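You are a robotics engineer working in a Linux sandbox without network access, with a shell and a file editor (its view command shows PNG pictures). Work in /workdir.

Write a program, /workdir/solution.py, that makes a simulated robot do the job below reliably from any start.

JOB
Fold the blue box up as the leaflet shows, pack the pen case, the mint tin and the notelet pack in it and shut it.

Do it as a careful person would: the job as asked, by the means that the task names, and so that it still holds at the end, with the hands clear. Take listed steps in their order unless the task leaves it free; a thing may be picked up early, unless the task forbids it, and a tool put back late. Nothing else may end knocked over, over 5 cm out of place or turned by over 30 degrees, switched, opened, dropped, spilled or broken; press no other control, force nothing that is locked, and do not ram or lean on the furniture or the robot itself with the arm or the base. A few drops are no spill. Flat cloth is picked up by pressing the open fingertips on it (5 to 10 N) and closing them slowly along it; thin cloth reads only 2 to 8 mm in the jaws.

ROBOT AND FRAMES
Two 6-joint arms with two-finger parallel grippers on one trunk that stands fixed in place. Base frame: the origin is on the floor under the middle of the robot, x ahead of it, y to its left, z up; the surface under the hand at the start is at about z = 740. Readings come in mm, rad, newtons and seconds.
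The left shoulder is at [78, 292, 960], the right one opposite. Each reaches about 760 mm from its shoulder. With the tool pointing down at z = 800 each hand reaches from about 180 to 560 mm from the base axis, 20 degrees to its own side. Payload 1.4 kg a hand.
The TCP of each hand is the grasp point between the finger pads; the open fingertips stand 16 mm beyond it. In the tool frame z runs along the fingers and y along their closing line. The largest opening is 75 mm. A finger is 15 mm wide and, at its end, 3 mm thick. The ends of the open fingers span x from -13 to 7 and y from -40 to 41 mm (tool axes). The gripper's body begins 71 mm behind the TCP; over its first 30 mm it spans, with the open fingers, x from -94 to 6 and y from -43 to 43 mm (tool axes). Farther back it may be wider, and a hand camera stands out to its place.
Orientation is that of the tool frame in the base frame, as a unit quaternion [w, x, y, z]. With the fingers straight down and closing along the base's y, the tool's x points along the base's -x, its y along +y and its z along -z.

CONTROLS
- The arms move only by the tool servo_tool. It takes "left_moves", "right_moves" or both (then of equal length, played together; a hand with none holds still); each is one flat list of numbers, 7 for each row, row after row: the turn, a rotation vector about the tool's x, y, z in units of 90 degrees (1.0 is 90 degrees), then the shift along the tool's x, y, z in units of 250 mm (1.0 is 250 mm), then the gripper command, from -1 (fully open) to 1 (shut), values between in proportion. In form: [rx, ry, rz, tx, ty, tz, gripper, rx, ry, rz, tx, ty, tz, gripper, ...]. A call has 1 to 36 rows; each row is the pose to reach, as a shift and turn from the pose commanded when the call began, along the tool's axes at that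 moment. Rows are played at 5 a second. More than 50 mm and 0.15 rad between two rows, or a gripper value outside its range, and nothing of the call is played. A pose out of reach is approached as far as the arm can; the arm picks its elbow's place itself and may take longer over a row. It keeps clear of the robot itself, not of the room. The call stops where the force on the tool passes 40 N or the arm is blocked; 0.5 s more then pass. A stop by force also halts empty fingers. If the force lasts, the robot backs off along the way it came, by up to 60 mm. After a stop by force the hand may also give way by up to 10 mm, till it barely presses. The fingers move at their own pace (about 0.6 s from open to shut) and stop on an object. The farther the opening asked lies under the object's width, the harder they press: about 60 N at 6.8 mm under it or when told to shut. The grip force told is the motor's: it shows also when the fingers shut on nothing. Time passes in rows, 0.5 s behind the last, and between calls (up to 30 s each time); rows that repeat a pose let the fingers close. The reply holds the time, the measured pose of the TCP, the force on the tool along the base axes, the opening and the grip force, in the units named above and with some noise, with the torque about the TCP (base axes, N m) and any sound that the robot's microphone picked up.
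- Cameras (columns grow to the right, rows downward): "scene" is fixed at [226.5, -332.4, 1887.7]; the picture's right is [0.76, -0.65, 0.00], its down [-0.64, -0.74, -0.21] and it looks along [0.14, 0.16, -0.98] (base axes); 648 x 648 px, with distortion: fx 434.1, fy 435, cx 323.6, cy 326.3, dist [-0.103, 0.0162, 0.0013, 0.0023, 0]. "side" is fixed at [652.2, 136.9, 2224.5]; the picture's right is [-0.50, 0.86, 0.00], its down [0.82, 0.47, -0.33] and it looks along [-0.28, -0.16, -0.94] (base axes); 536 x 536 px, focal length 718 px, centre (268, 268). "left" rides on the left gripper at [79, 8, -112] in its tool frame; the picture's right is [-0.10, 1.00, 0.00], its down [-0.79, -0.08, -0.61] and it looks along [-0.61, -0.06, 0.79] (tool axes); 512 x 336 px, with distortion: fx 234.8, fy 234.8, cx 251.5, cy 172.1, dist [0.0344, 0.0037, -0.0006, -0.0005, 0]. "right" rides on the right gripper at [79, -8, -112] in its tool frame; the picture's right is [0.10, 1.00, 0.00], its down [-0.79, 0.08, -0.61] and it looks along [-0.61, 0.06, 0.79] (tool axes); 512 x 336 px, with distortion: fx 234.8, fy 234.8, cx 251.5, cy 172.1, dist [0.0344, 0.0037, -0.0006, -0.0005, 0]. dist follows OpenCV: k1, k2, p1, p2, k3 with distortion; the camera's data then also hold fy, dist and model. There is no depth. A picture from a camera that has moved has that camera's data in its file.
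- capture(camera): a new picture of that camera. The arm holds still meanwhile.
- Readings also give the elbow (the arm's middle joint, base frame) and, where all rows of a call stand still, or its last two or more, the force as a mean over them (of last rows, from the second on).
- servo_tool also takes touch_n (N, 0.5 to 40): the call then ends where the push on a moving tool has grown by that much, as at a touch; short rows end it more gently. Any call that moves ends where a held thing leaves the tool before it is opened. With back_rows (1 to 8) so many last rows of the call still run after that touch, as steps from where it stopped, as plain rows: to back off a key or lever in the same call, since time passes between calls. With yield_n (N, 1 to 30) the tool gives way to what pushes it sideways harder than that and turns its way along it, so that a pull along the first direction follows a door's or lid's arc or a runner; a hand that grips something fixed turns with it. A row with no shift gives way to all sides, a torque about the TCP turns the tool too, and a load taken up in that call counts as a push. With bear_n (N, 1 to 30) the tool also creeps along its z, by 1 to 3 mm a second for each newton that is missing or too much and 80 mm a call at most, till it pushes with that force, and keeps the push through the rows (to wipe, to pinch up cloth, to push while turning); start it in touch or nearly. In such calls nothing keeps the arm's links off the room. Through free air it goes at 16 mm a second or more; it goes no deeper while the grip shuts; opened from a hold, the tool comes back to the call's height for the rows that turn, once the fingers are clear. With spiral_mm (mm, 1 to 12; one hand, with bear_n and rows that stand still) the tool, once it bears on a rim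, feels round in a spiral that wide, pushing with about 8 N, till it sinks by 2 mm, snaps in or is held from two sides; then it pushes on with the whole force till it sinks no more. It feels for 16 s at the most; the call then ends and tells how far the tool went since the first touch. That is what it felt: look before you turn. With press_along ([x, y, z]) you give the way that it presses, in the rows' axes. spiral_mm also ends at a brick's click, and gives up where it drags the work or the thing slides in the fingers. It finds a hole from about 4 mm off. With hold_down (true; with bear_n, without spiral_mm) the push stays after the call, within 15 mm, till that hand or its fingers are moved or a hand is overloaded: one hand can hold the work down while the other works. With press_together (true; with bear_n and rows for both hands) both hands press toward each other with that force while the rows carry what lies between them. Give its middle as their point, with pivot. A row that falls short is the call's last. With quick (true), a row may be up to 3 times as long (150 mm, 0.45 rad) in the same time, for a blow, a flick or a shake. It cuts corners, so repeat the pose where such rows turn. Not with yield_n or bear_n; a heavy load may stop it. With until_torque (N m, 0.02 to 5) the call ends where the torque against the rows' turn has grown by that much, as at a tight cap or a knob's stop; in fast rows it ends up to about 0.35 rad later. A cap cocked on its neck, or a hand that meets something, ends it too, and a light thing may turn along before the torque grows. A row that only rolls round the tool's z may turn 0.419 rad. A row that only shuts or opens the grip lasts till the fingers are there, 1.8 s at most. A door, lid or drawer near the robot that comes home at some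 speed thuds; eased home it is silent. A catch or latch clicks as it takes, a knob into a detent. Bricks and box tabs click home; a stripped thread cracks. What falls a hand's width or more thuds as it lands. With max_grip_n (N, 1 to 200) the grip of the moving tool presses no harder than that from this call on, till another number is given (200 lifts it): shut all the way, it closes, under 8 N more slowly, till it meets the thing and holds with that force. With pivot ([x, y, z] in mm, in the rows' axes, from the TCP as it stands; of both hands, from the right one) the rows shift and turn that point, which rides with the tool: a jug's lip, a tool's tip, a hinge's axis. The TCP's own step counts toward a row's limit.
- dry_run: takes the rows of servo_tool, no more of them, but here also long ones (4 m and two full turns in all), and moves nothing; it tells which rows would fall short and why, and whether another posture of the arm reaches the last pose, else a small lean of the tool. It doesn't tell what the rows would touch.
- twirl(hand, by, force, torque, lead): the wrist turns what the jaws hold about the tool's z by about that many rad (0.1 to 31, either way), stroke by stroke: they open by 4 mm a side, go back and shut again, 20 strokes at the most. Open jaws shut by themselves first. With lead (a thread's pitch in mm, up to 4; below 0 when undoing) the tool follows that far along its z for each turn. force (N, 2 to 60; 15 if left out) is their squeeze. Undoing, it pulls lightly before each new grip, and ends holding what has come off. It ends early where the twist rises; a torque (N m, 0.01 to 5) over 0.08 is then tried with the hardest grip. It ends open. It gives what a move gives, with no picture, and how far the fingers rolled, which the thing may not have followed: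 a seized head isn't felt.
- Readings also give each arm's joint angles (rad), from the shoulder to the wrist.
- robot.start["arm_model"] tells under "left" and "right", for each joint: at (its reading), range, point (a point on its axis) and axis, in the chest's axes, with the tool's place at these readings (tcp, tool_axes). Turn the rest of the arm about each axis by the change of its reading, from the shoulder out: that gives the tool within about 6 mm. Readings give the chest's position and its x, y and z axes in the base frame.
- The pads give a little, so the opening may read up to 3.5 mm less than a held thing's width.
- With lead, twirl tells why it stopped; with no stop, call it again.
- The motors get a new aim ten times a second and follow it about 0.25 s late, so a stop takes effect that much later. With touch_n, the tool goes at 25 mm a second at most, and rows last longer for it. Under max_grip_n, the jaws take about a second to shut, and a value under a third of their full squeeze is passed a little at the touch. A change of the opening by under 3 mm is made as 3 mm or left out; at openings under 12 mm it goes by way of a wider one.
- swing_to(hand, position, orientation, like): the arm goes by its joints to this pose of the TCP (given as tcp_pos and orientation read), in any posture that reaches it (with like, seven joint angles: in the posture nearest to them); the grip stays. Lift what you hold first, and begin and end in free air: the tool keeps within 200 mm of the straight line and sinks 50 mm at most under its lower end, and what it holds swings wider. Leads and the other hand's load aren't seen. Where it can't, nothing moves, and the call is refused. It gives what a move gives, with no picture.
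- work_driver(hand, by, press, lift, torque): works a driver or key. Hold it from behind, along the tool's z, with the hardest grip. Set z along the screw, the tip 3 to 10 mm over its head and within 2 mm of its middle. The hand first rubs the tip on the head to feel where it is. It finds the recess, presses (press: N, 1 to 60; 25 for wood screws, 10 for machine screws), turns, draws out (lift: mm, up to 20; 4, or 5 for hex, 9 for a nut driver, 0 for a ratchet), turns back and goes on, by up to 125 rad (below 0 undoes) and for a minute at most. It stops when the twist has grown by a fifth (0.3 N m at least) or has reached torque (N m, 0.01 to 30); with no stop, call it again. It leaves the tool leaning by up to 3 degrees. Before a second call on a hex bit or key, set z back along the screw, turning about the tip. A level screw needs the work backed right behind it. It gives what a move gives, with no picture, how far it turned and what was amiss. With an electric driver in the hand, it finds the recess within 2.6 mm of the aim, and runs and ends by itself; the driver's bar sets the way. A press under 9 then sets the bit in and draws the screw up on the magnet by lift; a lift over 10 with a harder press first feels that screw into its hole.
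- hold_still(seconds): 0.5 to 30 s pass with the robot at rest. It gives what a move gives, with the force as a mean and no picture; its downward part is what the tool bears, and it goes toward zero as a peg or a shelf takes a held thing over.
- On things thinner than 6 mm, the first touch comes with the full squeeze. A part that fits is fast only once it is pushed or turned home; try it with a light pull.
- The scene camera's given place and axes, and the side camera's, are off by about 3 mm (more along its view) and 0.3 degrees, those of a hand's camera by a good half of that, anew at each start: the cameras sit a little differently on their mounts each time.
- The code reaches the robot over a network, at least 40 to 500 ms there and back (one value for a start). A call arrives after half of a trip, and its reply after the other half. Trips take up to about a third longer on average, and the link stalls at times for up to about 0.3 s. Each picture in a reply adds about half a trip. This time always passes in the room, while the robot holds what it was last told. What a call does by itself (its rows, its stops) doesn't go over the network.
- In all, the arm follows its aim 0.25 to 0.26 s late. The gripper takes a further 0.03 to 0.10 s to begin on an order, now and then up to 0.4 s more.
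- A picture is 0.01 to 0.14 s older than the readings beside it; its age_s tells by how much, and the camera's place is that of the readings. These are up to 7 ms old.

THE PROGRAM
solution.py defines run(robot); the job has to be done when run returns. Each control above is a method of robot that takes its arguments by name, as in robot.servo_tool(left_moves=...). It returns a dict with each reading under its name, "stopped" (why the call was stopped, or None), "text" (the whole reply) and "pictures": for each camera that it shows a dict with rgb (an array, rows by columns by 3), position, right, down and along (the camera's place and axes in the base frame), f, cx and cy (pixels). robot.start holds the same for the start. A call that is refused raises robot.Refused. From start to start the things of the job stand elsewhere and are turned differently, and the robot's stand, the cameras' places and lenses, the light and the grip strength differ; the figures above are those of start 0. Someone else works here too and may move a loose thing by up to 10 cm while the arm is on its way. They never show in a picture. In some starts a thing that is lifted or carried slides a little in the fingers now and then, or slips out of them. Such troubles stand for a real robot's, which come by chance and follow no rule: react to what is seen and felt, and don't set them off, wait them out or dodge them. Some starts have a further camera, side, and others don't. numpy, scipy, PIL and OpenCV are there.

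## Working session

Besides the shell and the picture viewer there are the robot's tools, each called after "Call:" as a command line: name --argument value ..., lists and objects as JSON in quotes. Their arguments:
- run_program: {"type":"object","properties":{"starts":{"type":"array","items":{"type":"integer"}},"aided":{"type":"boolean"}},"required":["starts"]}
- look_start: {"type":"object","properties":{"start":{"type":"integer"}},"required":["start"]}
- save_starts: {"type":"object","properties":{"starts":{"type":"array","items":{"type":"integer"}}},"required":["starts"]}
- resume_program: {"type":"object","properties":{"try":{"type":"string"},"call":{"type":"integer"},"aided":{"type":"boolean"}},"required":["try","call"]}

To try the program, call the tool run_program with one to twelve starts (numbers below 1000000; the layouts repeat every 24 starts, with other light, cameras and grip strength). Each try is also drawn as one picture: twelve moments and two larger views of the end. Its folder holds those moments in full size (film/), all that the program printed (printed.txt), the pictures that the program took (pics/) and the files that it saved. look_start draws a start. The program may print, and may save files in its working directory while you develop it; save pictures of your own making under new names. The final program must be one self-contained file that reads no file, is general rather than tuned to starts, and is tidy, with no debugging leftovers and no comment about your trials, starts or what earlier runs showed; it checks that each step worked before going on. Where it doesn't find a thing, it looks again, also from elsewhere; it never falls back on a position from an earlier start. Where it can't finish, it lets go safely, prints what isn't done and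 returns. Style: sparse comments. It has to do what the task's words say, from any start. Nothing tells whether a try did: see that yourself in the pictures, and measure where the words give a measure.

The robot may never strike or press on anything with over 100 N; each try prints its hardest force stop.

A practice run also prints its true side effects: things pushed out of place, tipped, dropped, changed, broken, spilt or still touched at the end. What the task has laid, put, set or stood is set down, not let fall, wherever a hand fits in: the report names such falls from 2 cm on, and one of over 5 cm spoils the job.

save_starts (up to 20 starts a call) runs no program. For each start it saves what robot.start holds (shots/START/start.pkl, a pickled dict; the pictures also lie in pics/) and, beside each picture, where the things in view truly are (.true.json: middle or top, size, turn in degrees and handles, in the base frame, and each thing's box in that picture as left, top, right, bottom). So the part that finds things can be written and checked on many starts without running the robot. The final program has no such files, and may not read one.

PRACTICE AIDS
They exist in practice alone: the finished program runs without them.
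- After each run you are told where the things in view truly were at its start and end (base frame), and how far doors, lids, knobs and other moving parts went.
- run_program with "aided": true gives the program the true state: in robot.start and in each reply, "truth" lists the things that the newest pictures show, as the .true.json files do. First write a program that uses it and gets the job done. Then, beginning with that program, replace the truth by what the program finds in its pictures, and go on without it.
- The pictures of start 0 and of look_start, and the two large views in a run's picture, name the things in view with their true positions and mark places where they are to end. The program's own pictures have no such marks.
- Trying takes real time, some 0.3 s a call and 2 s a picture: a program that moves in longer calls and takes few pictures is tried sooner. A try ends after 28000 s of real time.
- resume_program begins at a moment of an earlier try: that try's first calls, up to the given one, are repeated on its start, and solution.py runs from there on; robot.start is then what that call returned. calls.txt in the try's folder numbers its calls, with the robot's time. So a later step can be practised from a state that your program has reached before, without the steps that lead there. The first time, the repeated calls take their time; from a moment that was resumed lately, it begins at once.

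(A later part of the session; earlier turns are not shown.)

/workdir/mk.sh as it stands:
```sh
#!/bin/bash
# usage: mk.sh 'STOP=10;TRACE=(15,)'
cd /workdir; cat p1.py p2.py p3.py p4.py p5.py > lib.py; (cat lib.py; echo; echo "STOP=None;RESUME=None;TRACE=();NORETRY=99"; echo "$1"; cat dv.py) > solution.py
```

```bash
cd /workdir && cat p5.py
```

```text
# ---------------------------------------------------------------- the job

# How far inside the crease the hind finger presses, the opening, the push and the grip.
FLAT_STROKE, RAISED_STROKE = (19, 75, 24, 14), (6, 66, 18, 24)


class Job(Bench):
    def __init__(self, robot):
        super().__init__(robot)
        self.open_sides = [1, -1]

    def survey(self):
        views = self.find_box()
        x, y, yaw = self.state['place']
        if not 90 < yaw % 360 < 270:
            self.state.update(mirror=-self.state['mirror'], place=np.array([x, -y, (180 - yaw) % 360]))
        self.front, self.back = ('left', 'right')[::self.state['mirror']]
        self.edge = find_table_edge(self.state, views[1])
        self.calibrate(views[1])

    def lookouts(self, hand, count):
        """Unlike postures from which the hand's camera sees the blank's outline."""
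        aims = []
        for side, lean, tilt, u, v, distance in product(range(0, 360, 45), (-25, 10), (-25, 0, 25), (-70, 70),
                                                        (-140, 0, 140, 280), (130, 200)):
            R = turn(Z, side) @ turn(X, tilt) @ tool(X, lean)
            sight = R @ [-0.5, 0, 0.87]
            if sight[2] * distance < -95:
                aims.append(self.box.aim([u, v, 0] - distance * sight, R, 75, TIP))
        batch = Aim(*stacked(aim[:2] for aim in aims), 75)
        good = np.flatnonzero((self.ease(hand, batch) > 16) & (batch.bulk()[..., 0] > 150).all(1)
                              & (batch.bulk()[..., 1] * SIGN[hand] > -150).all(1))
        q, chosen = batch.joints(hand)[good] * [3, 3, 2, 1, 1, 0.7], [0]
        for _ in range(count):
            chosen.append(norm(q[:, None] - q[chosen[1:] or chosen], axis=2).min(1).argmax())
        return [aims[good[k]] for k in sorted(chosen[1:], key=lambda k: q[k, 5])]

    def calibrate(self, overview):
        """Learn the errors of the joints' readings and of the cameras' mounts from views of the flat blank."""
        views, spread = [overview], {'place': PLACE, ('mount', 'scene'): np.array([3, 3, 6, 0.3, 0.3, 0.3])}
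        for hand in SIGN:
            spread['arm', hand] = np.array([1, 1.5, 2, 2.5, 2.5, 3])
            spread['mount', hand] = np.array([1.2, 1.2, 0.5, 0.2, 0.2, 0.2])
            for aim in self.lookouts(hand, 7):
                with suppress(Failed):
                    self.travel(hand, aim)
                views.append(self.view(hand))
            self.park(hand)
        before, after = [fit(self.state, [view], {'place': PLACE})[0]['place'] for view in (overview, self.view('scene'))]
        if apart(before, after) > 4 or not self.believe(views, spread):
            raise Failed('the blank has moved')

    def side_fold(self, s):
        return Fold(('side', s), [(hand, partial(on_side, partial(side_crease, s, camera, v), lean))
                                  for lean in (15, 25, 33, 40) for v in (0, -45, 45) for hand in SIGN for camera in (1, -1)],
                    start=90, end=148, away=70, grip=200)

    def ear_fold(self, s, e):
        return Fold(('ear', s, e), [(self.back if e > 0 else self.front, partial(on_ear, s, e, flip, lean))
                                    for lean in (12, 0, -15, 30) for flip in (1, -1)], start=30, end=150, away=60, grip=30)

    def wing_fold(self, s, angles):
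        return Fold(('wing', s), [(self.back, partial(on_wing, s, lean, angles)) for lean in (-18, -5, -30)],
                    start=25, end=153, away=92, grip=30)

    def flap_fold(self, angles):
        return Fold('flap', [(self.back, partial(on_flap, x, lean, angles)) for lean in (15, 30) for x in (10, 40)],
                    start=10, end=135, away=55, grip=30)

    def site(self, favourite, folds, angles):
        """A place for the box near the favourite one, on the table and with all these folds in reach."""
        shifts = np.array(list(product(range(-60, 61, 10), range(-40, 41, 10), range(-12, 13, 4))))
        boxes = stacked(map(self.at, favourite + shifts))
        outline = np.stack([boxes.point(p) for p in corners(HOME, angles)], 1)
        ease = [np.max([self.ease(hand, *stages(fold, boxes, pose)) for hand, pose in fold.ways], 0) for fold in folds]
        ease += [self.room(outline) / 2, (boxes.origin[:, 0] - self.edge - 75) / 2]
        return favourite + shifts[np.argmax(np.min(ease, 0).clip(max=8) - apart(shifts, 0) / 30)]

    def plan(self):
        tray = {**SHUT, 'back': 42, 'lid': 5, 'flap': 0, ('wing', 1): 0, ('wing', -1): 0}
        self.work = self.site([390, 10, 180], [self.side_fold(s) for s in (1, -1)]
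                              + [self.ear_fold(s, e) for s in (1, -1) for e in (1, -1)], {})
        self.turned = self.site([440, 110, 150], [self.wing_fold(s, tray) for s in (1, -1)], tray)
        self.packing = self.site([390, 110, 180], [self.flap_fold(tray)], tray)
        sweeps = (self.state['place'], {}), (self.work + [0, 45, 0], {}), (self.turned, SHUT), (self.packing, SHUT)
        used = np.any([drawn(to_cells(along_edges(corners(self.at(place), angles))), MAP.shape[:2])
                       for end, angles in sweeps for place in np.linspace(self.work, end, 8)], 0)
        self.free = cv2.distanceTransform(np.uint8(~used), cv2.DIST_L2, 5) * CELL
        self.items = {name: self.locate(name) for name in ITEMS}
        table = [*self.ends, *[item.origin[1] + rim for item in self.items.values() for rim in (-125, 125)]]
        self.ends = min(table), max(table)

    def make_room(self, name):
        """Set the item aside if it lies where the box or the hands will go."""
        def gaps(item):
            centres, radius = np.array([item.point(ball[:3]) for ball in balls_of(name)]), balls_of(name)[0, 3]
            others = [other.point(balls_of(key)[:, :3]) for key, other in self.items.items() if key != name]
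            return [gap.min(0) - radius for gap in (sample(self.free, to_cells(centres)), centres[..., 0] - self.edge,
                                                    cKDTree(np.concatenate(others)).query(centres)[0] - 30,
                                                    self.room(centres[..., None, :]))]

        item = self.items[name] = self.items.get(name) or self.locate(name)
        hand = 'left' if item.origin[1] > 0 else 'right'
        if gaps(item)[0] > 15 and self.grasp_ease(hand, (0, 15), item) > 8:
            return
        spots = stacked(standing(x, y, yaw, 1) for x in range(220, 620, 20) for yaw in range(0, 180, 30)
                        for y in SIGN[hand] * np.arange(100, 461, 20))
        hand, grasp = self.pick(name)
        ease = [3 * self.grasp_ease(hand, way, spots) for way in (grasp, (0, 15))]
        k = np.argmax(np.min(gaps(spots) + ease, 0).clip(max=36) - norm(spots.origin - item.origin, axis=1) / 40)
        self.put(name, hand, grasp, lambda box: Frame(spots.origin[k], spots.R[k]), 20)

    def hook(self, hand, crease, inset, opening, press, grip, seconds):
        """Press one finger on the card, catch its edge with the other, and rock the hand to lift that edge.

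        Returns the opening at which the jaws held the card. Once it is pinched, they keep it.
        """
        def rock(tilt, width, push=0, height=0):
            return tip(crease(self.box), complex(inset, 2 + height), -tilt, width, HIND_FINGER, (0.2 - 1j) * push)

        self.go(hand, rock(-4, opening, height=11), step=25, max_grip_n=grip)
        self.settle(hand)
        try:
            self.go(hand, rock(-4, opening), rock(-4, opening, press), step=6)
            self.go(hand, rock(-4, WALL + inset, press).but(width=0), rest=2)
            self.go(hand, rock(7, self.width(hand) - 2, press).but(width=0), swing=4)
            self.go(hand, rock(33, self.width(hand) - 8, 0.8 * press).but(width=0), swing=4, max_grip_n=23)
            self.wait(seconds)
            held = self.width(hand)
            if not 0.8 < held < 8:
                self.go(hand, rock(33, held, 10).but(width=0), rock(30, 75, 10), rock(28, 75, height=3), rock(10, 75, height=30))
            return held
        except Failed:
            self.go(hand, self.aim[hand].but(40 * Z, force=ZERO), step=15)
            self.let_go(hand, 75, 0)
            return 0

    def hover(self, crease, box):
        return tip(crease(box), 19 + 70j, 0, 75, HIND_FINGER)

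    def draw_nearer(self):
        hand = 'left' if self.box.point(60 * Y)[1] > 0 else 'right'
        self.park(*SIGN)
        self.hold_down(hand, 60, 14)
        self.go(hand, self.aim[hand].but((self.at(self.work).origin - self.box.origin).clip(-90, 90)), step=10)
        self.release(hand)

    def lift_side(self):
        ways = [(hand, partial(side_crease, s, camera, v)) for s in self.open_sides for v in (0, -30, 30, -60, 60, -75, 75)
                for hand in SIGN for camera in (1, -1)]
        try:
            hand, crease = self.choose(ways, lambda crease: [self.hover(crease, self.box)] + [
                tip(crease(self.box), 19, tilt, 65, HIND_FINGER) for tilt in (5, -38)], least=4)
        except Failed:
            self.draw_nearer()
            raise
        name = 'side', crease.args[0]
        self.state.setdefault(name, 0)
        self.park(OTHER[hand])
        for _ in range(8):
            self.approach(hand, partial(self.hover, crease), [name])
            held = self.hook(hand, crease, *(FLAT_STROKE if self.state[name] < 12 else RAISED_STROKE), seconds=3)
            if 0.8 < held < 8:
                break
            self.state[name] = min(self.state[name] + (15 if held > 8 else 5), 40)
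        else:
            raise Failed('its edge does not come up')
        self.state[name] = 68
        self.go(hand, on_side(crease, 15, self.box, 122, -9))
        self.wait(4)
        self.check_grip(hand, CARD)
        self.go(hand, on_side(crease, 15, self.box, 92, -9))
        self.let_go(hand, opening=44, away=80)
        self.confirm(hand, name)
        return name[1]

    def bring_blank(self):
        ways = [way for s in (1, -1) if self.state.get(('side', s), 0) > 50 for way in self.side_fold(s).ways]
        for _ in range(4):
            start = self.state['place']
            if apart(self.work, start) < 14:
                return
            for share in 1, 0.7, 0.4:
                places = np.linspace(start, start + share * (self.work - start), 3)
                with suppress(Failed):
                    hand, pose = self.choose(ways, lambda pose: [pose(self.at(p), away=a) for p in places for a in (0, 70)])
                    break
            else:
                break
            self.park(OTHER[hand])
            self.straddle(hand, pose, 70, 200, loose=[('side', 1), ('side', -1)])
            self.pinch(hand, pose(self.box))
            self.drag(hand, pose, places[-1])
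            self.let_go(hand, opening=44)
            self.look(hand)
        raise Failed('it does not get there')

    def crease(self, fold, loose=()):
        """Pinch a panel and hold it folded so far that it springs back to about a right angle."""
        def around(box, away=0):
            return pose(box, start, away).but(point=pose(box, angle, away).point)

        hand, pose = self.choose(fold.ways, partial(stages, fold, self.box))
        if not self.aim[OTHER[hand]].force.any():
            self.park(OTHER[hand])
        angle = self.state.setdefault(fold.panel, 0)
        start, rest = max(fold.start, angle), 0.68 * fold.end - 14.5
        self.straddle(hand, around, fold.away, fold.grip, loose=loose)
        self.pinch(hand, pose(self.box, start))
        self.go(hand, *[pose(self.box, angle) for angle in np.linspace(start, fold.end, 7)], step=20, swing=7)
        self.wait(8)
        self.check_grip(hand, CARD)
        self.state[fold.panel] = rest
        self.go(hand, *[pose(self.box, angle) for angle in np.linspace(fold.end, rest, 4)],
                pose(self.box, rest).but(width=26), step=20, rest=2)
        self.go(hand, pose(self.box, rest, fold.away).but(width=26), step=25)
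        self.confirm(hand, fold.panel)

    def fold_side(self):
        lifted = [s for s in self.open_sides if self.state.get(('side', s), 0) > 50]
        if len(self.open_sides) == 1:
            self.bring_blank()
        s = lifted[0] if lifted else self.lift_side()
        self.bring_blank()
        self.state.update({('ear', s, e): -6 for e in (1, -1)})
        self.crease(self.side_fold(s), [('side', s)])
        self.open_sides.remove(s)

    def fold_ear(self, s, e):
        hand = self.back if e > 0 else self.front
        self.release(hand)
        if not self.aim[OTHER[hand]].force.any():
            self.park(hand)
        self.hold_down(OTHER[hand], -e * 120, 15)
        self.crease(self.ear_fold(s, e))

    def lift_front(self):
        self.release(self.back)
        self.park(self.back)
        self.state.setdefault('inner', 0)
        for _ in range(5):
            self.approach(self.front, partial(self.hover, top_crease), ['inner'])
            if self.state['inner'] > 7:
                return
            self.hook(self.front, top_crease, *FLAT_STROKE, seconds=4)
            self.state['inner'] = 8
        raise Failed('its edge does not come up')

    def push_front(self, angle, place, tilt, width, force=0):
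        return tip(self.box, FRONT - (place + 1.5j) * arc(-angle), tilt, width, FORE_FINGER, 1j * force * arc(-angle))

    def raise_front(self):
        """Scoop the wall up, and break the crease of its top while the jaws keep the next crease straight."""
        def scoop(box, place):
            return tip(box, place, 50, 40, FORE_FINGER)

        def clamp(angle, tilt, push=0):
            return tip(self.box, FRONT - (WALL - 2) * arc(-angle) + 3j * (angle < 50), tilt, push=push)

        hand = self.front
        self.travel(hand, scoop(self.box, -208 + 60j))
        self.hold_down(self.back, 55, 22)
        self.approach(hand, partial(scoop, place=-208 + 60j))
        self.go(hand, scoop(self.box, -208 + 12j), step=20)
        self.settle(hand)
        self.go(hand, scoop(self.box, -205 + 4.5j), scoop(self.box, -182 + 4.5j), *[self.push_front(*row) for row in (
            (15, 66, 50, 40, 2), (38, 64, 50, 40, 3), (65, 62, 25, 40, 3), (88, 56, 2, 40, 3))], step=8)
        self.state.update(front=45)
        self.go(hand, self.push_front(88, 46, 2, 24, 2), step=8, max_grip_n=45)
        self.go(hand, clamp(87, 2).but(width=12), clamp(87, 2), rest=2)
        self.check_grip(hand, CARD)
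        self.go(hand, clamp(70, 10, -2j), clamp(55, 15, -4j), clamp(40, 8, -1 - 8j), clamp(25, 0, -2 - 10j),
                clamp(20, -25, -2 - 10j), step=8, swing=4)
        self.wait(6)
        self.check_grip(hand, CARD)
        self.go(hand, clamp(36, 2), clamp(36, 2).but(width=40), step=10, rest=2)
        self.state.update(front=31, top=52, inner=12)
        self.go(hand, clamp(36, 2).but(80 * Z, width=40), step=25)

    def roll_front(self):
        """Push the wall up against the ears and roll its inner part down over them."""
        def roll(height, tilt, width, push, y=-93):
            return tip(self.box, complex(y, height), tilt, width, FORE_FINGER, push)

        hand = self.front
        self.hold_down(self.back, 55, 22)
        self.approach(hand, lambda box: tip(box, -185 + 70j, 50, 44, FORE_FINGER))
        self.go(hand, roll(22, 56, 44, 0, -176), step=20, max_grip_n=200)
        self.settle(hand)
        self.go(hand, roll(19, 56, 44, 0, -157), roll(28, 56, 44, 2, -129), roll(28, 56, 44, 5 - 2j), step=10)
        self.go(hand, *[roll(*row) for row in (
            (32, 40, 38, 5 - 5j), (34, 22, 35, 4 - 8j), (33, 0, 30, 4 - 8j), (24, 0, 30, 4 - 8j), (14, 0, 28, 3 - 8j),
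            (5, 0, 28, 2 - 10j))], step=5, swing=5, rest=1)
        self.go(hand, roll(5, 0, 12, -10j).but(width=0), rest=3)
        self.check_grip(hand, 9)
        self.go(hand, roll(6, 0, 10, -3j).but(width=0), tip(self.box, -88.2 + 8j, width=30), rest=2)
        self.go(hand, on_front(self.box, 70).but(width=30), step=20)
        self.state.update(front=90, top=78, inner=102)

    def lock_front(self):
        def press(camera, box, height, force=0):
            return box.aim([0, -88 - 0.15 * force * camera, height], tool(camera * Y), 0, TIP, -force * Z)

        self.release(self.back)
        self.park(self.back)
        hand, pose = self.choose([(self.front, partial(press, camera)) for camera in (-1, 1)], lambda pose: [pose(self.box, 51)])
        self.approach(hand, partial(pose, height=90))
        self.go(hand, pose(self.box, 58), step=15)
        self.settle(hand)
        self.go(hand, pose(self.box, 53), pose(self.box, 51, 8), pose(self.box, 51, 16), pose(self.box, 51, 24), step=4)
        if abs(self.lag(hand)[2] + 4) > 7:
            raise Failed('the wall does not stand')
        self.release(hand)
        self.state.update(top=88, inner=92)
        if not self.clicks:
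            raise Failed('the tabs do not click')

    def raise_back(self):
        """Tip the tray to get a finger under the lid, and hold the back wall up with it."""
        hand = self.back
        self.hold_tray()
        self.drag(self.front, on_front, self.packing)
        self.look(self.front)
        box = self.box
        self.travel(hand, tip(box, 405 + 150j, -50, 75, HIND_FINGER))
        self.go(self.front, on_front(box.hinged(-93 * Y, X, 15)), swing=3, carrying=True)
        self.go(hand, tip(box, 405 + 66j, -50, 75, HIND_FINGER), under_lid(box, 18, 0, 170, -50, 75), step=25)
        self.go(self.front, on_front(box).but(force=-4 * Z), swing=3)
        self.go(hand, *[under_lid(box, back, lid, 165, tilt, 75) for back, lid, tilt in (
            (35, 5, -50), (60, 10, -45), (80, 10, -40), (90, 24, -28))], step=25)
        self.wait(8)
        self.state.update(back=42, lid=5)
        self.go(hand, *[under_lid(box, back, 0, place, -42, 75) for back, place in (
            (92, 165), (70, 165), (48, 165), (34, 170), (34, 245))], step=25)
        self.travel(hand, tip(box, 340 + 210j, -25, 50))
        self.look(hand, ['back', 'lid'])
        if self.state['back'] < 25:
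            raise Failed('the lid stays flat')

    def bring_tray(self, goal):
        self.hold_tray()
        if apart(goal, self.state['place']) > 14:
            self.drag(self.front, on_front, goal)
            self.hold_tray()

    def fold_wing(self, s):
        self.bring_tray(self.turned)
        self.crease(self.wing_fold(s, self.state), ['back'])

    def fold_flap(self):
        self.travel(self.back, tip(self.at(self.packing), 340 + 210j, -25, 50))
        self.bring_tray(self.packing)
        self.crease(self.flap_fold(self.state), ['back'])
        self.park(self.back)
        self.release(self.front)

    def pack(self, name):
        def slot(box):
            u, v, yaw = SLOTS[name]
            return box.child([u, 3 + v * self.state['mirror'], CARD], turn(Z, yaw) * [1, self.state['mirror'], 1])

        self.park(*SIGN)
        self.put(name, *self.pick(name, slot(self.box)), slot, 68)

    def shut(self):
        """Tip the lid over; with a finger behind the box, bend the flap in and lower the lid."""
        def stop(place, tilt, width):
            return tip(self.box, place, tilt, width, FORE_FINGER, 1)

        def behind(place, force=0):
            return tip(self.box, place, -45, push=-force, x=-20)

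        front, back = self.front, self.back
        self.travel(back, tip(self.box, 340 + 210j, -25))
        self.hold_tray()
        self.look(back, ['back'])
        self.go(back, *[under_lid(self.box, *row) for row in (
            (30, 7, 225, -35), (10, 4, 205, -45), (12, 4, 165, -58), (38, 7, 157, -58), (60, 10, 150, -55),
            (80, 12, 140, -50, 0, 1), (90, 15, 130, -45, 0, 2), (90, 32, 120, -45, 0, 2))], step=22)
        self.go(front, stop(-93 + 22j, 0, 18), stop(-93 + 22j, 0, 18), stop(-93 + 40j, 10, 20), stop(-93 + 42j, 50, 20), step=10)
        self.go(back, under_lid(self.box, 90, 45, 116, -40, 0, 2), under_lid(self.box, 90, 60, 113, -40, 0, 2), step=12)
        self.state.update(back=90, lid=59)
        if self.lag(back)[2] > 9:
            raise Failed('a wing catches on a side')
        self.go(front, stop(-135 + 50j, 50, 30), stop(-150 + 120j, 40, 70), step=18)
        self.look(front, ['lid'])
        self.go(front, astride(self.box, 52, 50, 25, 36), astride(self.box, 66, 60, 25, 32, -2j), step=15)
        self.go(back, under_lid(self.box, 90, 45, 110, -40), behind(125 + 110j), behind(115 + 30j), behind(96 + 30j, 1), step=20)
        self.move({front: [astride(self.box, 68, 108, 25, 27, 4)], back: [behind(95 + 30j, 3)]}, step=5, swing=4, rest=2)
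        self.go(front, astride(self.box, 82, 105, 25, 27, 4 - 3j), step=5)
        self.move({front: [astride(self.box, 83, 60, 25, 10, -4j)], back: [behind(95 + 30j, 1)]}, step=5, swing=4)
        self.go(front, astride(self.box, 90, 0, 15, -10, -12j), step=5)
        self.wait(8)
        self.state.update(SHUT)
        self.release(front)
        self.go(back, behind(130 + 80j))
        self.look(front, ['lid'])
        if self.state['lid'] < 85:
            raise Failed('the lid stands open')

    def steps(self):
        return [('find the box', self.survey), ('find the things', self.plan),
                *[(f'set the {name} aside', partial(self.make_room, name)) for name in ITEMS],
                ('fold a side up', self.fold_side), ('fold the other side up', self.fold_side),
                *[('fold an ear in', partial(self.fold_ear, s, e)) for e in (1, -1) for s in (1, -1)],
                ('lift the front wall', self.lift_front), ('fold the front wall up', self.raise_front),
                ('fold the inner wall down', self.roll_front), ('lock the front wall', self.lock_front),
                ('fold the back wall up', self.raise_back),
                *[('fold a wing in', partial(self.fold_wing, s)) for s in (1, -1)], ('fold the flap in', self.fold_flap),
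                *[(f'pack the {name}', partial(self.pack, name)) for name in ITEMS], ('shut the lid', self.shut)]

    def attempt(self, step):
        for _ in range(3):
            try:
                return step()
            except Failed:
                self.withdraw()
                self.find_box()
        step()


def run(robot):
    job = Job(robot)
    steps = job.steps()
    for k, (what, step) in enumerate(steps):
        try:
            job.attempt(step)
        except Failed as trouble:
            job.withdraw()
            print(f'Could not {what}: {trouble}. Not done:', ', '.join(name for name, _ in steps[k:]))
            return
    job.park(*SIGN)
```

```bash
cd /workdir && cat p2.py
```

```text
# ---------------------------------------------------------------- the box

def across(*half):
    return list(half) + [(-u, v) for u, v in half[::-1]]


def panels():
    """name: (parent, a point of the crease, its axis, convex pieces), on the flat blank.

    x runs along the front wall toward the robot, y from the front wall to the lid.
    """
    table = {
        'base': (None, None, None, [across((96.5, -91.6), (96.5, 91.6))]),
        'front': ('base', (0, -91.6), -X, [across((96.8, -139.6), (96.8, -91.6))]),
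        'top': ('front', (0, -139.6), -X, [across((94, -146.5), (94, -139.6))]),
        'inner': ('top', (0, -146.5), -X, [across((90.5, -193.3), (94, -146.5))]),
        'back': ('base', (0, 91.6), X, [across((96.5, 91.6), (96.5, 139.6))]),
        'lid': ('back', (0, 139.6), X, [across((92.1, 139.6), (92.1, 312.7))]),
        'flap': ('lid', (0, 312.7), X, [across((87, 312.7), (75, 352.7))])}
    for s in (1, -1):
        def piece(*corners):
            return [[(s * u, v) for u, v in corners]]
        table['inner'][3].extend(piece((36.5, -193.3), (37.5, -196.5), (69.5, -196.5), (70.5, -193.3)))
        table['side', s] = 'base', (s * 96.5, 0), -s * Y, piece((96.5, -88.3), (144.5, -88.3), (144.5, 88.3), (96.5, 88.3))
        table['wing', s] = 'lid', (s * 92.1, 0), -s * Y, piece(
            (92.1, 147), (100, 148.5), (108, 154), (117, 164), (125, 177), (132, 190), (132, 291), (92.1, 306))
        for e, end in ((1, 143.7), (-1, 148.3)):
            table['ear', s, e] = ('side', s), (0, e * 88.3), e * X, piece(
                (99.6, e * 88.3), (99.6, e * end), (132.5, e * end), (142.8, e * (end - 19.5)), (142.8, e * 88.3))
    return table


PANELS = panels()
CARD = 3.0


def standing(x, y, yaw, mirror):
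    flip = np.array([1, mirror, 1])
    return Frame(np.array([x, y, TABLE]) * flip, flip[:, None] * turn(Z, yaw))


def panel(box, name, angles):
    parent, crease, axis, _ = PANELS[name]
    if parent is None:
        return box
    frame = panel(box, parent, angles)
    return frame.hinged(np.array([*crease, CARD / 2]), axis, angles[name]) if name in angles else frame


def wireframe():
    """Corners of each panel, and samples of its edges as (corner, next corner, share of the way, piece)."""
    corners, samples, first = {}, [], 0
    for name, (*_, pieces) in PANELS.items():
        corners[name] = np.array([(u, v, z) for piece in pieces for z in (0, CARD) for u, v in piece])
        for piece in pieces:
            n = len(piece)
            for face, k in product((0, n), range(n)):
                count = int(norm(np.subtract(piece[k], piece[k - 1])) / 3) + 1
                samples += [(first + face + k, first + face + (k - 1) % n, t, first) for t in np.linspace(0, 1, count + 1)]
            first += 2 * n
    a, b, share, piece = np.array(samples).T
    return corners, a.astype(int), b.astype(int), share[:, None], [np.flatnonzero(piece == p) for p in set(piece)]


CORNERS, EDGE_FROM, EDGE_TO, EDGE_SHARE, PIECES = wireframe()


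def corners(box, angles):
    return np.concatenate([panel(box, name, angles).point(CORNERS[name]) for name in PANELS])


def along_edges(points):
    return points[EDGE_FROM] + (points[EDGE_TO] - points[EDGE_FROM]) * EDGE_SHARE


def drawn(pixels, shape, shown=None):
    mask = np.zeros(shape, np.uint8)
    for piece in PIECES:
        piece = piece if shown is None else piece[shown[piece]]
        if len(piece) > 2:
            cv2.fillConvexPoly(mask, cv2.convexHull(np.int32(pixels[piece] * 16)), 1, shift=4)
    return mask


# ---------------------------------------------------------------- pictures

ITEMS = {'pen case': ((140, 40), (17, 35)), 'mint tin': ((75, 45), (55, 90)), 'notelet pack': ((80, 50), (-9, 9))}
ITEM_HEIGHT = 20
CELL = 2.5
MAP = np.stack(np.meshgrid(np.arange(0, 1100, CELL), np.arange(-750, 750, CELL), [TABLE]), -1)[:, :, 0]


def sample(image, pixels):
    return map_coordinates(image, [pixels[..., 1], pixels[..., 0]], order=1, mode='nearest')


def to_cells(points):
    return (points - MAP[0, 0])[..., :2] / CELL


def from_cells(cells):
    return MAP[0, 0] + np.append(cells, 0) * CELL


class View:
    """One picture, with the points where the blue card's outline shows against the table."""

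    def __init__(self, camera, picture, joints=None):
        self.camera, self.joints = camera, joints
        self.rgb = cv2.GaussianBlur(np.float32(picture['rgb']), (0, 0), 0.8)
        self.focal = np.array([picture['f'], picture.get('fy', picture['f'])])
        self.centre = np.array([picture['cx'], picture['cy']])
        self.dist = np.array(picture.get('dist', np.zeros(5)), float)
        u, _, vt = np.linalg.svd(np.array([picture[axis] for axis in ('right', 'down', 'along')]).T)
        self.given = Frame(np.array(picture['position'], float), u @ vt)
        red, green, blue = cv2.split(self.rgb)
        self.blue = (blue - red) / (blue + red + 10)
        self.card = (self.blue > 0.14) & (blue > green)
        self.rays, self.outward = self.outline(red)

    def outline(self, red):
        cut_edge = np.ones((13, 13) if self.camera in SIGN else (5, 5))
        rings = cv2.findContours(cv2.morphologyEx(np.uint8(self.card), cv2.MORPH_CLOSE, cut_edge),
                                 cv2.RETR_EXTERNAL, cv2.CHAIN_APPROX_NONE)[0]
        p = np.concatenate([np.zeros((1, 2))] + [ring[::3, 0] for ring in rings if len(ring) > 30])
        n = unit(np.stack([sample(cv2.Sobel(red, -1, *order), p) for order in ((1, 0), (0, 1))], -1))
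        outside, inside = sample(red, p + 4 * n), sample(red, p - 2 * n)
        clear = (outside > 1.9 * inside) & (outside > 50) & (p > 4).all(1) & (p + 5 < red.shape[::-1]).all(1)
        steps = np.arange(-3, 5.1, 0.5)
        rise = np.diff(sample(red, p[:, None] + n[:, None] * steps[:, None])).clip(1e-3) ** 3
        p = p + n * (rise @ (steps[1:] - 0.25) / rise.sum(1))[:, None]
        flat = cv2.undistortPoints(((p - self.centre) / self.focal)[:, None], np.eye(3), self.dist)[:, 0]
        return np.c_[flat, np.ones(len(p))][clear], n[clear]

    def frame(self, state):
        """Where the camera truly is, after the errors of its mount and of the arm that carries it."""
        error = state.get(('mount', self.camera), np.zeros(6))
        origin, R = self.given.point(error[:3]), self.given.R @ rotation(rad(error[3:]))
        if ('arm', self.camera) in state:
            p0, R0 = forward(self.camera, self.joints)[:2]
            p1, R1 = forward(self.camera, self.joints + rad(state['arm', self.camera]))[:2]
            origin, R = p1 + R1 @ R0.T @ (origin - p0), R1 @ R0.T @ R
        return Frame(origin, R)

    def pixels(self, state, points):
        x, y, z = np.moveaxis(self.frame(state).local(points), -1, 0)
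        x, y = x / z.clip(1), y / z.clip(1)
        k1, k2, p1, p2, k3 = self.dist
        r = x * x + y * y
        gain = 1 + r * (k1 + r * (k2 + r * k3)) + 2 * p1 * y + 2 * p2 * x
        pixels = np.stack([x * gain + p2 * r, y * gain + p1 * r], -1) * self.focal + self.centre
        return np.where(r[..., None] < 1.3 * norm(self.centre / self.focal) ** 2, pixels, -9)

    def from_above(self, state, image, height=0):
        return cv2.remap(np.float32(image), np.float32(self.pixels(state, MAP + height * Z)), None, cv2.INTER_LINEAR)

    def match(self, points):
        """For each outline point the nearest edge of the model's silhouette, and how far outside it lies."""
        places = along_edges(points)
        shown = places[:, 2] > 20
        pixels = places[:, :2] / places[:, 2:].clip(20) * self.focal + self.centre + 60
        size = np.array(self.blue.shape) + 120
        mask = drawn(2 * pixels, 2 * size, shown)
        normal = unit(np.cross(points[EDGE_FROM], points[EDGE_TO])[:, :2])
        side = sample(mask, 2 * pixels - 2 * normal).astype(int) - sample(mask, 2 * pixels + 2 * normal)
        rim = np.flatnonzero(shown & (side != 0) & (pixels > 0).all(1) & (pixels < size[::-1]).all(1))
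        if not len(rim):
            return np.zeros(len(self.rays), int), np.full(len(self.rays), 1e3)
        seen = self.rays[:, :2] * self.focal + self.centre + 60
        tree = cKDTree(np.c_[pixels, 12 * normal * side[:, None]][rim])
        nearest = rim[tree.query(np.c_[seen, 12 * self.outward])[1]]
        return nearest, norm(pixels[nearest] - seen, axis=1) * np.where(sample(mask, 2 * seen), -1, 1)

    def misfit(self, points, edges):
        lines = np.cross(points[EDGE_FROM[edges]], points[EDGE_TO[edges]])
        return (lines * self.rays).sum(1) / norm(lines[:, :2], axis=1).clip(1e-6) * self.focal[0]


def box_frame(state):
    return standing(*state['place'], state['mirror'])


def fit(state, views, spread, scales=(10, 7, 5, 4, 3, 2.5, 2, 2)):
    """Adjust the entries named in `spread` till the model's outline lies on the pictures' outlines.

    Returns the new state, and for each picture the distances of its outline points from the model.
    """
    cuts = np.cumsum([np.size(s) for s in spread.values()])

    def changed(x):
        parts = zip(spread.items(), np.split(x, cuts[:-1]))
        return {**state, **{key: state.get(key, 0) + part.reshape(np.shape(s)) * s for (key, s), part in parts}}

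    def seen(x):
        now = changed(x)
        points = corners(box_frame(now), now)
        return [view.frame(now).local(points) for view in views]

    def misfits(x):
        return np.concatenate([view.misfit(points, match[0]) for view, points, match in zip(views, seen(x), matches)])

    x = np.zeros(cuts[-1])
    for scale in scales:
        matches = [view.match(points) for view, points in zip(views, seen(x))]
        weight = np.concatenate([0.2 / scale / (1 + (off / (1.5 * scale)) ** 2) ** 2 for _, off in matches])
        r = misfits(x)
        J = np.array([misfits(x + step) - r for step in np.eye(len(x)) * 1e-3]) * 1e3
        x -= np.linalg.solve(J * weight @ J.T + np.eye(len(x)), J * weight @ r + x)
    return changed(x), [view.match(points)[1] for view, points in zip(views, seen(x))]


def search_box(state, views):
    """The box's place, looked for all over the table in pictures of one camera."""
    card, bright = np.any([(view.card, view.rgb[..., 0] > 80) for view in views], 0)
    score = views[0].from_above(state, np.where(card, 1, -0.5 * bright))[::2, ::2]
    eye = views[0].frame(state).origin - box_frame(state).origin
    shape, half, best = along_edges(corners(HOME, state)), 78, (-1, None)
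    for yaw in range(0, 360, 4):
        points = shape @ standing(0, 0, yaw, state['mirror']).R.T
        points = eye + (points - eye) * eye[2] / (eye[2] - points[:, 2:])
        mask = drawn(points[:, :2] / (2 * CELL) + half, (2 * half + 1,) * 2)
        template = np.float32(2.0 * mask - cv2.dilate(mask, np.ones((7, 7))))
        _, share, _, cell = cv2.minMaxLoc(cv2.filter2D(score, -1, template / mask.sum(), borderType=cv2.BORDER_CONSTANT))
        if share > best[0]:
            x, y, _ = from_cells(2 * np.array(cell))
            best = share, np.array([x, y * state['mirror'], yaw])
    return best[1]


def find_item(state, view, name, level=0):
    """The frame of the item (x along it) that lies `level` over the table, and by how much its size is off."""
    size, (low, high) = ITEMS[name]
    hue, saturation, value = cv2.split(cv2.cvtColor(np.uint8(view.rgb), cv2.COLOR_RGB2HSV))
    colour = ((hue.astype(int) - low) % 180 <= high - low) & (saturation > (130 if low == 17 else 55)) & (value > 30)
    colour = cv2.morphologyEx(np.uint8(colour), cv2.MORPH_OPEN, np.ones((3, 3)))
    footprint = np.uint8(np.minimum(*[view.from_above(state, colour, level + h) for h in (8, ITEM_HEIGHT)]) > 0.5)
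    best = None, np.inf
    for ring in cv2.findContours(cv2.morphologyEx(footprint, cv2.MORPH_CLOSE, np.ones((7, 7))),
                                 cv2.RETR_EXTERNAL, cv2.CHAIN_APPROX_NONE)[0]:
        centre, sides, angle = cv2.minAreaRect(ring)
        error = abs(np.sort(sides)[::-1] * CELL + 1 - size).max()
        if cv2.contourArea(ring) * CELL ** 2 > 400 and error < best[1]:
            best = Frame(from_cells(centre), turn(Z, angle + 90 * (sides[0] < sides[1]))), error
    return best


def find_leaflet(state, views):
    """The middle of the leaflet's foot (x pointing behind it) and its half width, by its blue drawings."""
    blank = along_edges(corners(box_frame(state), state))
    ink = np.any([(view.blue > np.median(view.blue[view.rgb[..., 0] > 80]) + 0.11)
                  & (view.rgb[..., 2] > 0.9 * view.rgb[..., 1]) for view in views], 0)
    ink = np.uint8(views[0].from_above(state, ink) > 0.5)
    ink &= 1 - cv2.dilate(drawn(to_cells(blank), ink.shape), np.ones((9, 9)))
    points = MAP[(cv2.morphologyEx(ink, cv2.MORPH_OPEN, np.ones((5, 5))) > 0) & (MAP[..., 0] > blank[:, 0].mean() + 100)]
    if len(points) < 300:
        return Frame(X * (blank[:, 0].max() + 50), np.eye(3)), 600
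    R = max((turn(Z, a) for a in range(-35, 36)), key=lambda R: (np.bincount(np.int32(points @ R[:, 0] / 8 + 99)) ** 2).sum())
    low, high = np.percentile(points @ R, [0.3, 99.7], axis=0)
    return Frame(R @ [low[0] - 15, (low[1] + high[1]) / 2, TABLE], R), (high[1] - low[1]) / 2 + 25


def find_table_edge(state, view):
    """The x of the table's near edge, or of whatever hides it."""
    grey = np.log(view.from_above(state, view.rgb[..., 0]) + 10)[abs(MAP[:, 0, 1]) < 450]
    x, step = MAP[0, 2:-2, 0], grey[:, 4:] - grey[:, :-4]
    middle = corners(box_frame(state), state)[:, 0].mean()
    sharp = ((step > 0.1) & (grey[:, :-4] > 2.4)).mean(0) > 0.33
    return x[sharp & (x < middle - 50)].max(initial=100) - CELL
```

```bash
cd /workdir; cat lg.sh lt.sh ed.py sh.py; ls runs | tail -8; ./lg.sh 048_start5 13 16 | tail -60
```

```text
#!/bin/bash
# lg.sh run_start from to : compact log between steps
sed -n "/^STEP $2 /,/^STEP $3 /p" /workdir/runs/$1/log.txt | sed -e 's/  */ /g; s/\[ /[/g; s/ \]/]/g; s/\. / /g; s/\.\]/]/g' | cut -c1-${4:-170}
#!/bin/bash
# compact trace: lt.sh run from to
./lg.sh $1 $2 $3 ${4:-150} | sed 's/raise_front/rf/; s/roll_front/ro/; s/raise_back/rb/' | awk '/^ true/{sub(/^ true [0-9]+ /,""); p=$0; sub(/\].*/,"]",p); q=$0; sub(/^\[[^]]*\]/,"",q); split(substr(p,2),a," "); if((a[1]-x)^2+(a[2]-y)^2>2){x=a[1];y=a[2];q=p q}; printf " => %s",q; next}{printf "\n%s",$0}' | grep -v "hold_down\|hook\|straddle"
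def sub(f,a,b,n=1):
    s=open(f).read(); assert s.count(a)>=1 and (n==0 or s.count(a)==n),(f,a[:60],s.count(a)); open(f,'w').write(s.replace(a,b))
def meth(f,name,new):
    import re
    s=open(f).read(); m=re.search(r'^( *)def %s\(.*?(?=\n+(?:\1def |\1@|class |def |# ---|[A-Z_]+ = )|\Z)'%name,s,re.S|re.M); assert m,name
    open(f,'w').write((s[:m.start()]+new.strip('\n')+s[m.end():]).rstrip('\n')+'\n')
from ag import *
run=sys.argv[1]; b=bench(run); o=[]
for n,st,sp,recs,t in looks(run):
    if str(n) in sys.argv[2:]:
        vs=views(recs); s,offs=fit(st,vs,sp); print(n,b.agreement(s,vs,offs),s['place'],t.get('place'),{k:(round(float(s[k])),t.get(k)) for k in sp if k in PANELS and sp[k]>2}); row=[]
        for v,off in zip(vs,offs):
            im=np.uint8(v.rgb[...,::-1]).copy(); P=v.pixels(s,along_edges(corners(box_frame(s),s)))
            f=v.frame(s); Q=v.pixels(s,f.point(v.rays*100)); k=1; c=np.zeros(2)
            if v.camera not in SIGN:
                k=1.6; c=P.mean(0)-np.array([256,168])/k; im=cv2.warpAffine(im,np.array([[k,0,-c[0]*k],[0,k,-c[1]*k]]),(512,336))
            for p in (P-c)*k: cv2.circle(im,np.int32(p),0,(0,255,255))
            for p,d in zip((Q-c)*k,off): cv2.circle(im,np.int32(p),1,(0,255,0) if abs(d)<4 else (0,0,255) if d>0 else (255,255,255))
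            row.append(cv2.resize(im,(512,336)))
        o.append(np.hstack(row[:2]))
cv2.imwrite('/tmp/a.png',np.vstack(o))
045_start0
045_start5
045_start9
046_start9
047_start0
047_start5
047_start9
048_start5
STEP 13 fold the inner wall down call 457 t 0 real 0
 look 0.96 460 [390.8 -4.6 174.8] err [-1.1 10 1.2] front=30 top=52 inner=12(0) s+=85 e++=89 e+-=89 s-=87 e-+=88 e--=88
 462 roll_front l at [13.2 -186.7 23.9] lag [-2.6 -1.1 1.9] F [2 0 2] w 43.4 0
 true 465 [390.8 -4.6 174.8]
 466 roll_front l at [15.3 -167.5 20.6] lag [-0 -0.9 1.6] F [-1 -1 0] w 43.4 0
 true 469 [390.8 -4.6 174.8]
 470 roll_front l at [16.7 -136.1 28.8] lag [1.9 2.5 0.8] F [-3 -3 -2] w 43.4 0
 true 473 [390.8 -4.6 174.8] front=50 top=63 inner=16
 474 roll_front l at [18.6 -103.3 25.7] lag [4.6 -0.7 -2.3] F [5 -4 4] w 43.6 1
 true 477 [390.8 -4.6 174.8] front=80 top=66
 478 roll_front l at [18.4 -100.1 27.3] lag [4.4 2.5 -4.7] F [0 -3 2] w 37.3 2
 true 481 [390.8 -4.6 174.8] front=89 top=75 inner=21 e+-=95 e--=93
 482 roll_front l at [19.6 -100.2 25.9] lag [5.6 2.4 -8.1] F [0 -3 2] w 32.9 2
 true 485 [390.8 -4.8 174.8] top=92 inner=25 s+=89 e+-=91 s-=89
 486 roll_front l at [19.6 -98.8 25.6] lag [5.6 4 -7.4] F [2 -6 3] w 30.4 4
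 true 489 [390.8 -4.8 174.8] top=98 inner=37
 490 roll_front l at [19.6 -99 23.2] lag [5.6 3.8 -0.8] F [1 -4 8] w 30.4 4
 true 493 [390.8 -4.8 174.8] inner=41 e--=91
 !! 494 ['stopped in row 3 (left hand): the held thing left the tool; the commanded pose is now the measured one']
 495 roll_front l at [19.3 -100.2 7.9] lag [5.3 2.6 -6.1] F [2 -4 5] w 26.3 4
 true 498 [390.8 -5 174.7] inner=60
 499 roll_front l at [18.8 -101.1 6.4] lag [4.6 1.9 1.4] F [1 -2 9] w 26.5 5
 true 502 [390.8 -5 174.7]
 503 roll_front l at [17.9 -102.6 6.1] lag [3.6 0.4 1.1] F [1 0 12] w 8.6 32
 true 506 [390.8 -5 174.7] top=70 inner=110
 507 roll_front l at [17.5 -101.5 6.8] lag [3.2 1.5 0.8] F [-1 1 6] w 8.6 33
 true 510 [390.8 -5 174.7]
 511 roll_front l at [16.4 -95.8 6.9] lag [2.3 2.4 -1.1] F [0 -2 -1] w 29.5 0
 true 514 [390.8 -5 174.7]
 515 roll_front l at [15.6 -97.4 88.6] lag [1.4 0.7 -3.4] F [-5 3 0] w 29.5 0
 true 518 [390.8 -5 174.7]
STEP 14 lock the front wall call 518 t 669 real 77
 look 0.97 525 [390.8 -5 174.7] err [-0.4 9.1 1.3] top=70(78) inner=108(102)
 527 lock_front l at [2.6 -96.8 61.9] lag [-0.7 0.2 3.9] F [-1 1 1] w 0.0 43
 528 lock_front l at [5.9 -95.2 49.3] lag [2.7 -1.8 -1.7] F [2 -2 25] w 0.0 43
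GAVE UP 14 530 the tabs do not click ['lock_front']
 true 532 [390.8 -5 174.7]
```

```bash
cd /workdir && grep -n "SLOT" flat.py | head -3; for r in 045_start0 047_start0 047_start5 047_start9; do echo $r; grep -h "pinch\|hold_down\|lock_front\|roll_front" runs/$r/log.txt | sed 's/.* \([a-z_]*\) \([lr]\) at.* w /\1 \2 /' | sort | uniq | tr '\n' ';' | cut -c1-700; echo; done; cat fing.py | head -30; ./mk.sh 'STOP=15;TRACE=(14,);RESUME=("048_start5",14);NORETRY=11'; grep -c . runs/048_start5/calls.txt; tail -3 runs/048_start5/calls.txt
```

```text
6:SLOT=[(34.5,-87.5),(34.5,-82.5),(72.5,-82.5),(72.5,-87.5),(34.5,-87.5)]
9:    for poly in(HALF,SLOT):
045_start0
FAILED 283 the fingers do not hold it ['fold_ear', 'crease', 'pinch', 'check_grip'];FAILED 310 the fingers do not hold it ['fold_ear', 'crease', 'pinch', 'check_grip'];FAILED 337 the fingers do not hold it ['fold_ear', 'crease', 'pinch', 'check_grip'];GAVE UP 7 364 the fingers do not hold it ['attempt', 'fold_ear', 'crease', 'pinch', 'check_grip'];hold_down l 0.0 45;hold_down l 0.0 46;pinch l 1.9 60;pinch r 1.9 60;pinch r 11.2 0;pinch r 16.0 0;pinch r 20.2 0;

047_start0
hold_down l 0.0 39;hold_down l 0.0 40;hold_down r 0.0 3;hold_down r 0.0 32;hold_down r 0.0 34;hold_down r 0.0 4;pinch l 1.9 59;pinch l 2.2 31;pinch l 6.7 1;pinch r 1.9 59;pinch r 1.9 60;pinch r 17.0 0;pinch r 2.6 20;

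047_start5
GAVE UP 13 517 the fingers do not hold it ['roll_front', 'check_grip'];hold_down l 0.0 41;hold_down l 0.0 45;hold_down l 0.0 46;hold_down r 0.0 3;hold_down r 0.0 33;pinch l 2.0 59;pinch l 2.0 60;pinch l 2.3 46;pinch l 2.5 21;pinch r 11.7 0;pinch r 15.7 0;pinch r 2.0 60;pinch r 2.2 55;roll_front l 0.0 42;roll_front l 29.3 0;roll_front l 29.3 1;roll_front l 35.1 0;roll_front l 38.3 0;roll_front l 41.6 0;roll_front l 74.9 0;roll_front l 74.9 1;roll_front l 75.1 1;

047_start9
hold_down l 0.0 0;hold_down l 0.0 1;hold_down l 0.0 9;hold_down r 0.0 41;lock_front r 0.0 41;lock_front r 0.0 42;pinch l 11.5 0;pinch l 2.2 53;pinch l 2.2 54;pinch r 16.6 0;pinch r 2.2 53;pinch r 6.8 0;pinch r 8.6 54;roll_front r 27.0 2;roll_front r 27.4 3;roll_front r 30.2 0;roll_front r 30.2 3;roll_front r 30.6 4;roll_front r 33.5 0;roll_front r 39.2 0;roll_front r 42.5 0;roll_front r 74.9 0;roll_front r 8.3 54;

from rig1 import *; from dev import *; from builtins import print
import re
t=open('runs/010_start9/log.txt').read().split('outer')[0]
g=Rig.__new__(Rig);g.frame([0,0],0)
ims=[]
st=start(9);c0=st['pictures']['right'];p0,R0=fk('right',np.delete(st['arm_model']['right']['at'],2))[:2]
for v,n,x in zip(t.split('view')[1:],('004','006','009'),([-1,0,0.3],[-1,0,-1],[0,0,-1])):
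    a=np.array(re.findall(r'-?\d+\.\d*',v),float);pl=a[:3];pr=a[12:15]
    Rl=g.at([0,0,0],tilt([0,-1],80),x,40)[1];Rr=g.at([0,0,0],tilt([0,1],25),[0,1,0],75)[1]
    c=load(f'runs/010_start9/pics/{n}_right.png');c['position']=pr+Rr@R0.T@(c0['position']-p0)
    for k in('right','down','along'):c[k]=Rr@R0.T@c0[k]
    S=4
    if n=='004':
        sy=np.sign((c['position']-pl)@Rl[:,1]);im=rect(c,pl+Rl@[-110,24*sy,-90],Rl[:,0]/S,Rl[:,2]/S,140*S,115*S);o=-110
    elif n=='009': im=rect(c,pl+Rl@[-5,-70,-90],Rl[:,1]/S,Rl[:,2]/S,140*S,115*S);o=-70
    else: continue
    im=(255*(im/255.)**.6).astype(np.uint8)[:,:,::-1].copy()
    for k in range(0,140,10): cv2.line(im,(k*S,0),(k*S,460),(0,0,200),1) if (k+o)%20==0 else 0;cv2.putText(im,str(k+o),(k*S-10,12),0,.35,(0,255,255))
    for k in range(10,115,20): cv2.line(im,(0,k*S),(560,k*S),(0,0,200),1);cv2.putText(im,str(k-90),(0,k*S),0,.35,(0,255,255))
    ims.append(im)
cv2.imwrite('v/a.png',np.hstack(ims))
532
530 688.3 s servo_tool
531 688.5 s capture
532 688.7 s capture
```

```bash
cd /workdir && ls runs/048_start5 runs/048_start5/pics | head -30; sed -n 455,510p runs/048_start5/calls.txt | grep -v capture | tr '\n' ';'; echo; ./lg.sh 047_start9 13 15 | grep -v "true [0-9]* \[[^]]*\]$" | tail -22
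```

```text
runs/048_start5:
calls.txt
film
film.png
log.txt
looks.pkl
pics
printed.txt
solution.py
states.pkl

runs/048_start5/pics:
505_right.json
505_right.png
508_left.json
508_left.png
509_scene.json
509_scene.png
512_side.json
512_side.png
513_left.json
513_left.png
514_right.json
514_right.png
516_side.json
516_side.png
517_left.json
517_left.png
518_right.json
518_right.png
458 633.8 s servo_tool;461 635.6 s servo_tool;462 637.0 s servo_tool;466 638.9 s servo_tool;470 641.0 s servo_tool;474 643.4 s servo_tool;478 646.1 s servo_tool;482 649.0 s servo_tool;486 651.5 s servo_tool;490 653.4 s servo_tool;494 656.5 s servo_tool;495 657.9 s servo_tool;499 660.0 s servo_tool;503 662.9 s servo_tool;507 664.7 s servo_tool;
 true 505 [390 -4.6 175] top=84 inner=24 s+=89 e+-=94 e--=92
 506 roll_front r at [25.1 -95.9 31] lag [6.3 6.1 -5] F [5 -6 6] w 30.2 3
 true 509 [390 -4.6 175] top=97 inner=32 s-=90
 510 roll_front r at [24.4 -96.1 25.8] lag [5.5 5.9 1.8] F [3 -5 9] w 30.6 4
 true 513 [390 -4.6 175] inner=37
 !! 514 ['stopped in row 3 (right hand): the held thing left the tool; the commanded pose is now the measured one']
 515 roll_front r at [23.7 -97.4 12.8] lag [4.8 4.7 -1.2] F [1 -3 6] w 27.0 2
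 true 518 [390 -4.4 175] inner=55 e+-=90 e--=90
 519 roll_front r at [24.4 -96.8 6.3] lag [5.5 5 1.3] F [1 -2 10] w 27.4 3
 true 522 [390 -4.4 175] inner=58
 523 roll_front r at [23.9 -99.6 5.7] lag [5.1 2.2 0.7] F [-2 1 11] w 8.3 54
 true 526 [390.2 -4.6 174.8] top=72 inner=109
 527 roll_front r at [22.2 -99.4 7.5] lag [2.9 2.5 1.5] F [-5 2 1] w 8.3 54
 531 roll_front r at [22.4 -95.5 5.6] lag [3.2 1.7 -2.4] F [-2 2 0] w 30.2 0
 true 534 [390.2 -4.6 174.8] top=77 inner=102
 535 roll_front r at [22.9 -94.9 86.5] lag [3.6 2.2 -5.5] F [1 0 -2] w 30.2 0
STEP 14 lock the front wall call 538 t 693 real 1144
 look 0.97 545 [390.2 -4.6 174.8] err [-9.2 7.3 0.8]
 547 lock_front r at [9.1 -93.9 61.6] lag [-2 0.5 3.6] F [-2 2 1] w 0.0 41
 !! 548 ['heard: click, click']
 548 lock_front r at [14.2 -92.4 47] lag [3.2 -1.6 -4] F [2 -2 22] w 0.0 42
STEP 15 fold the back wall up call 550 t 713 real 1161
```

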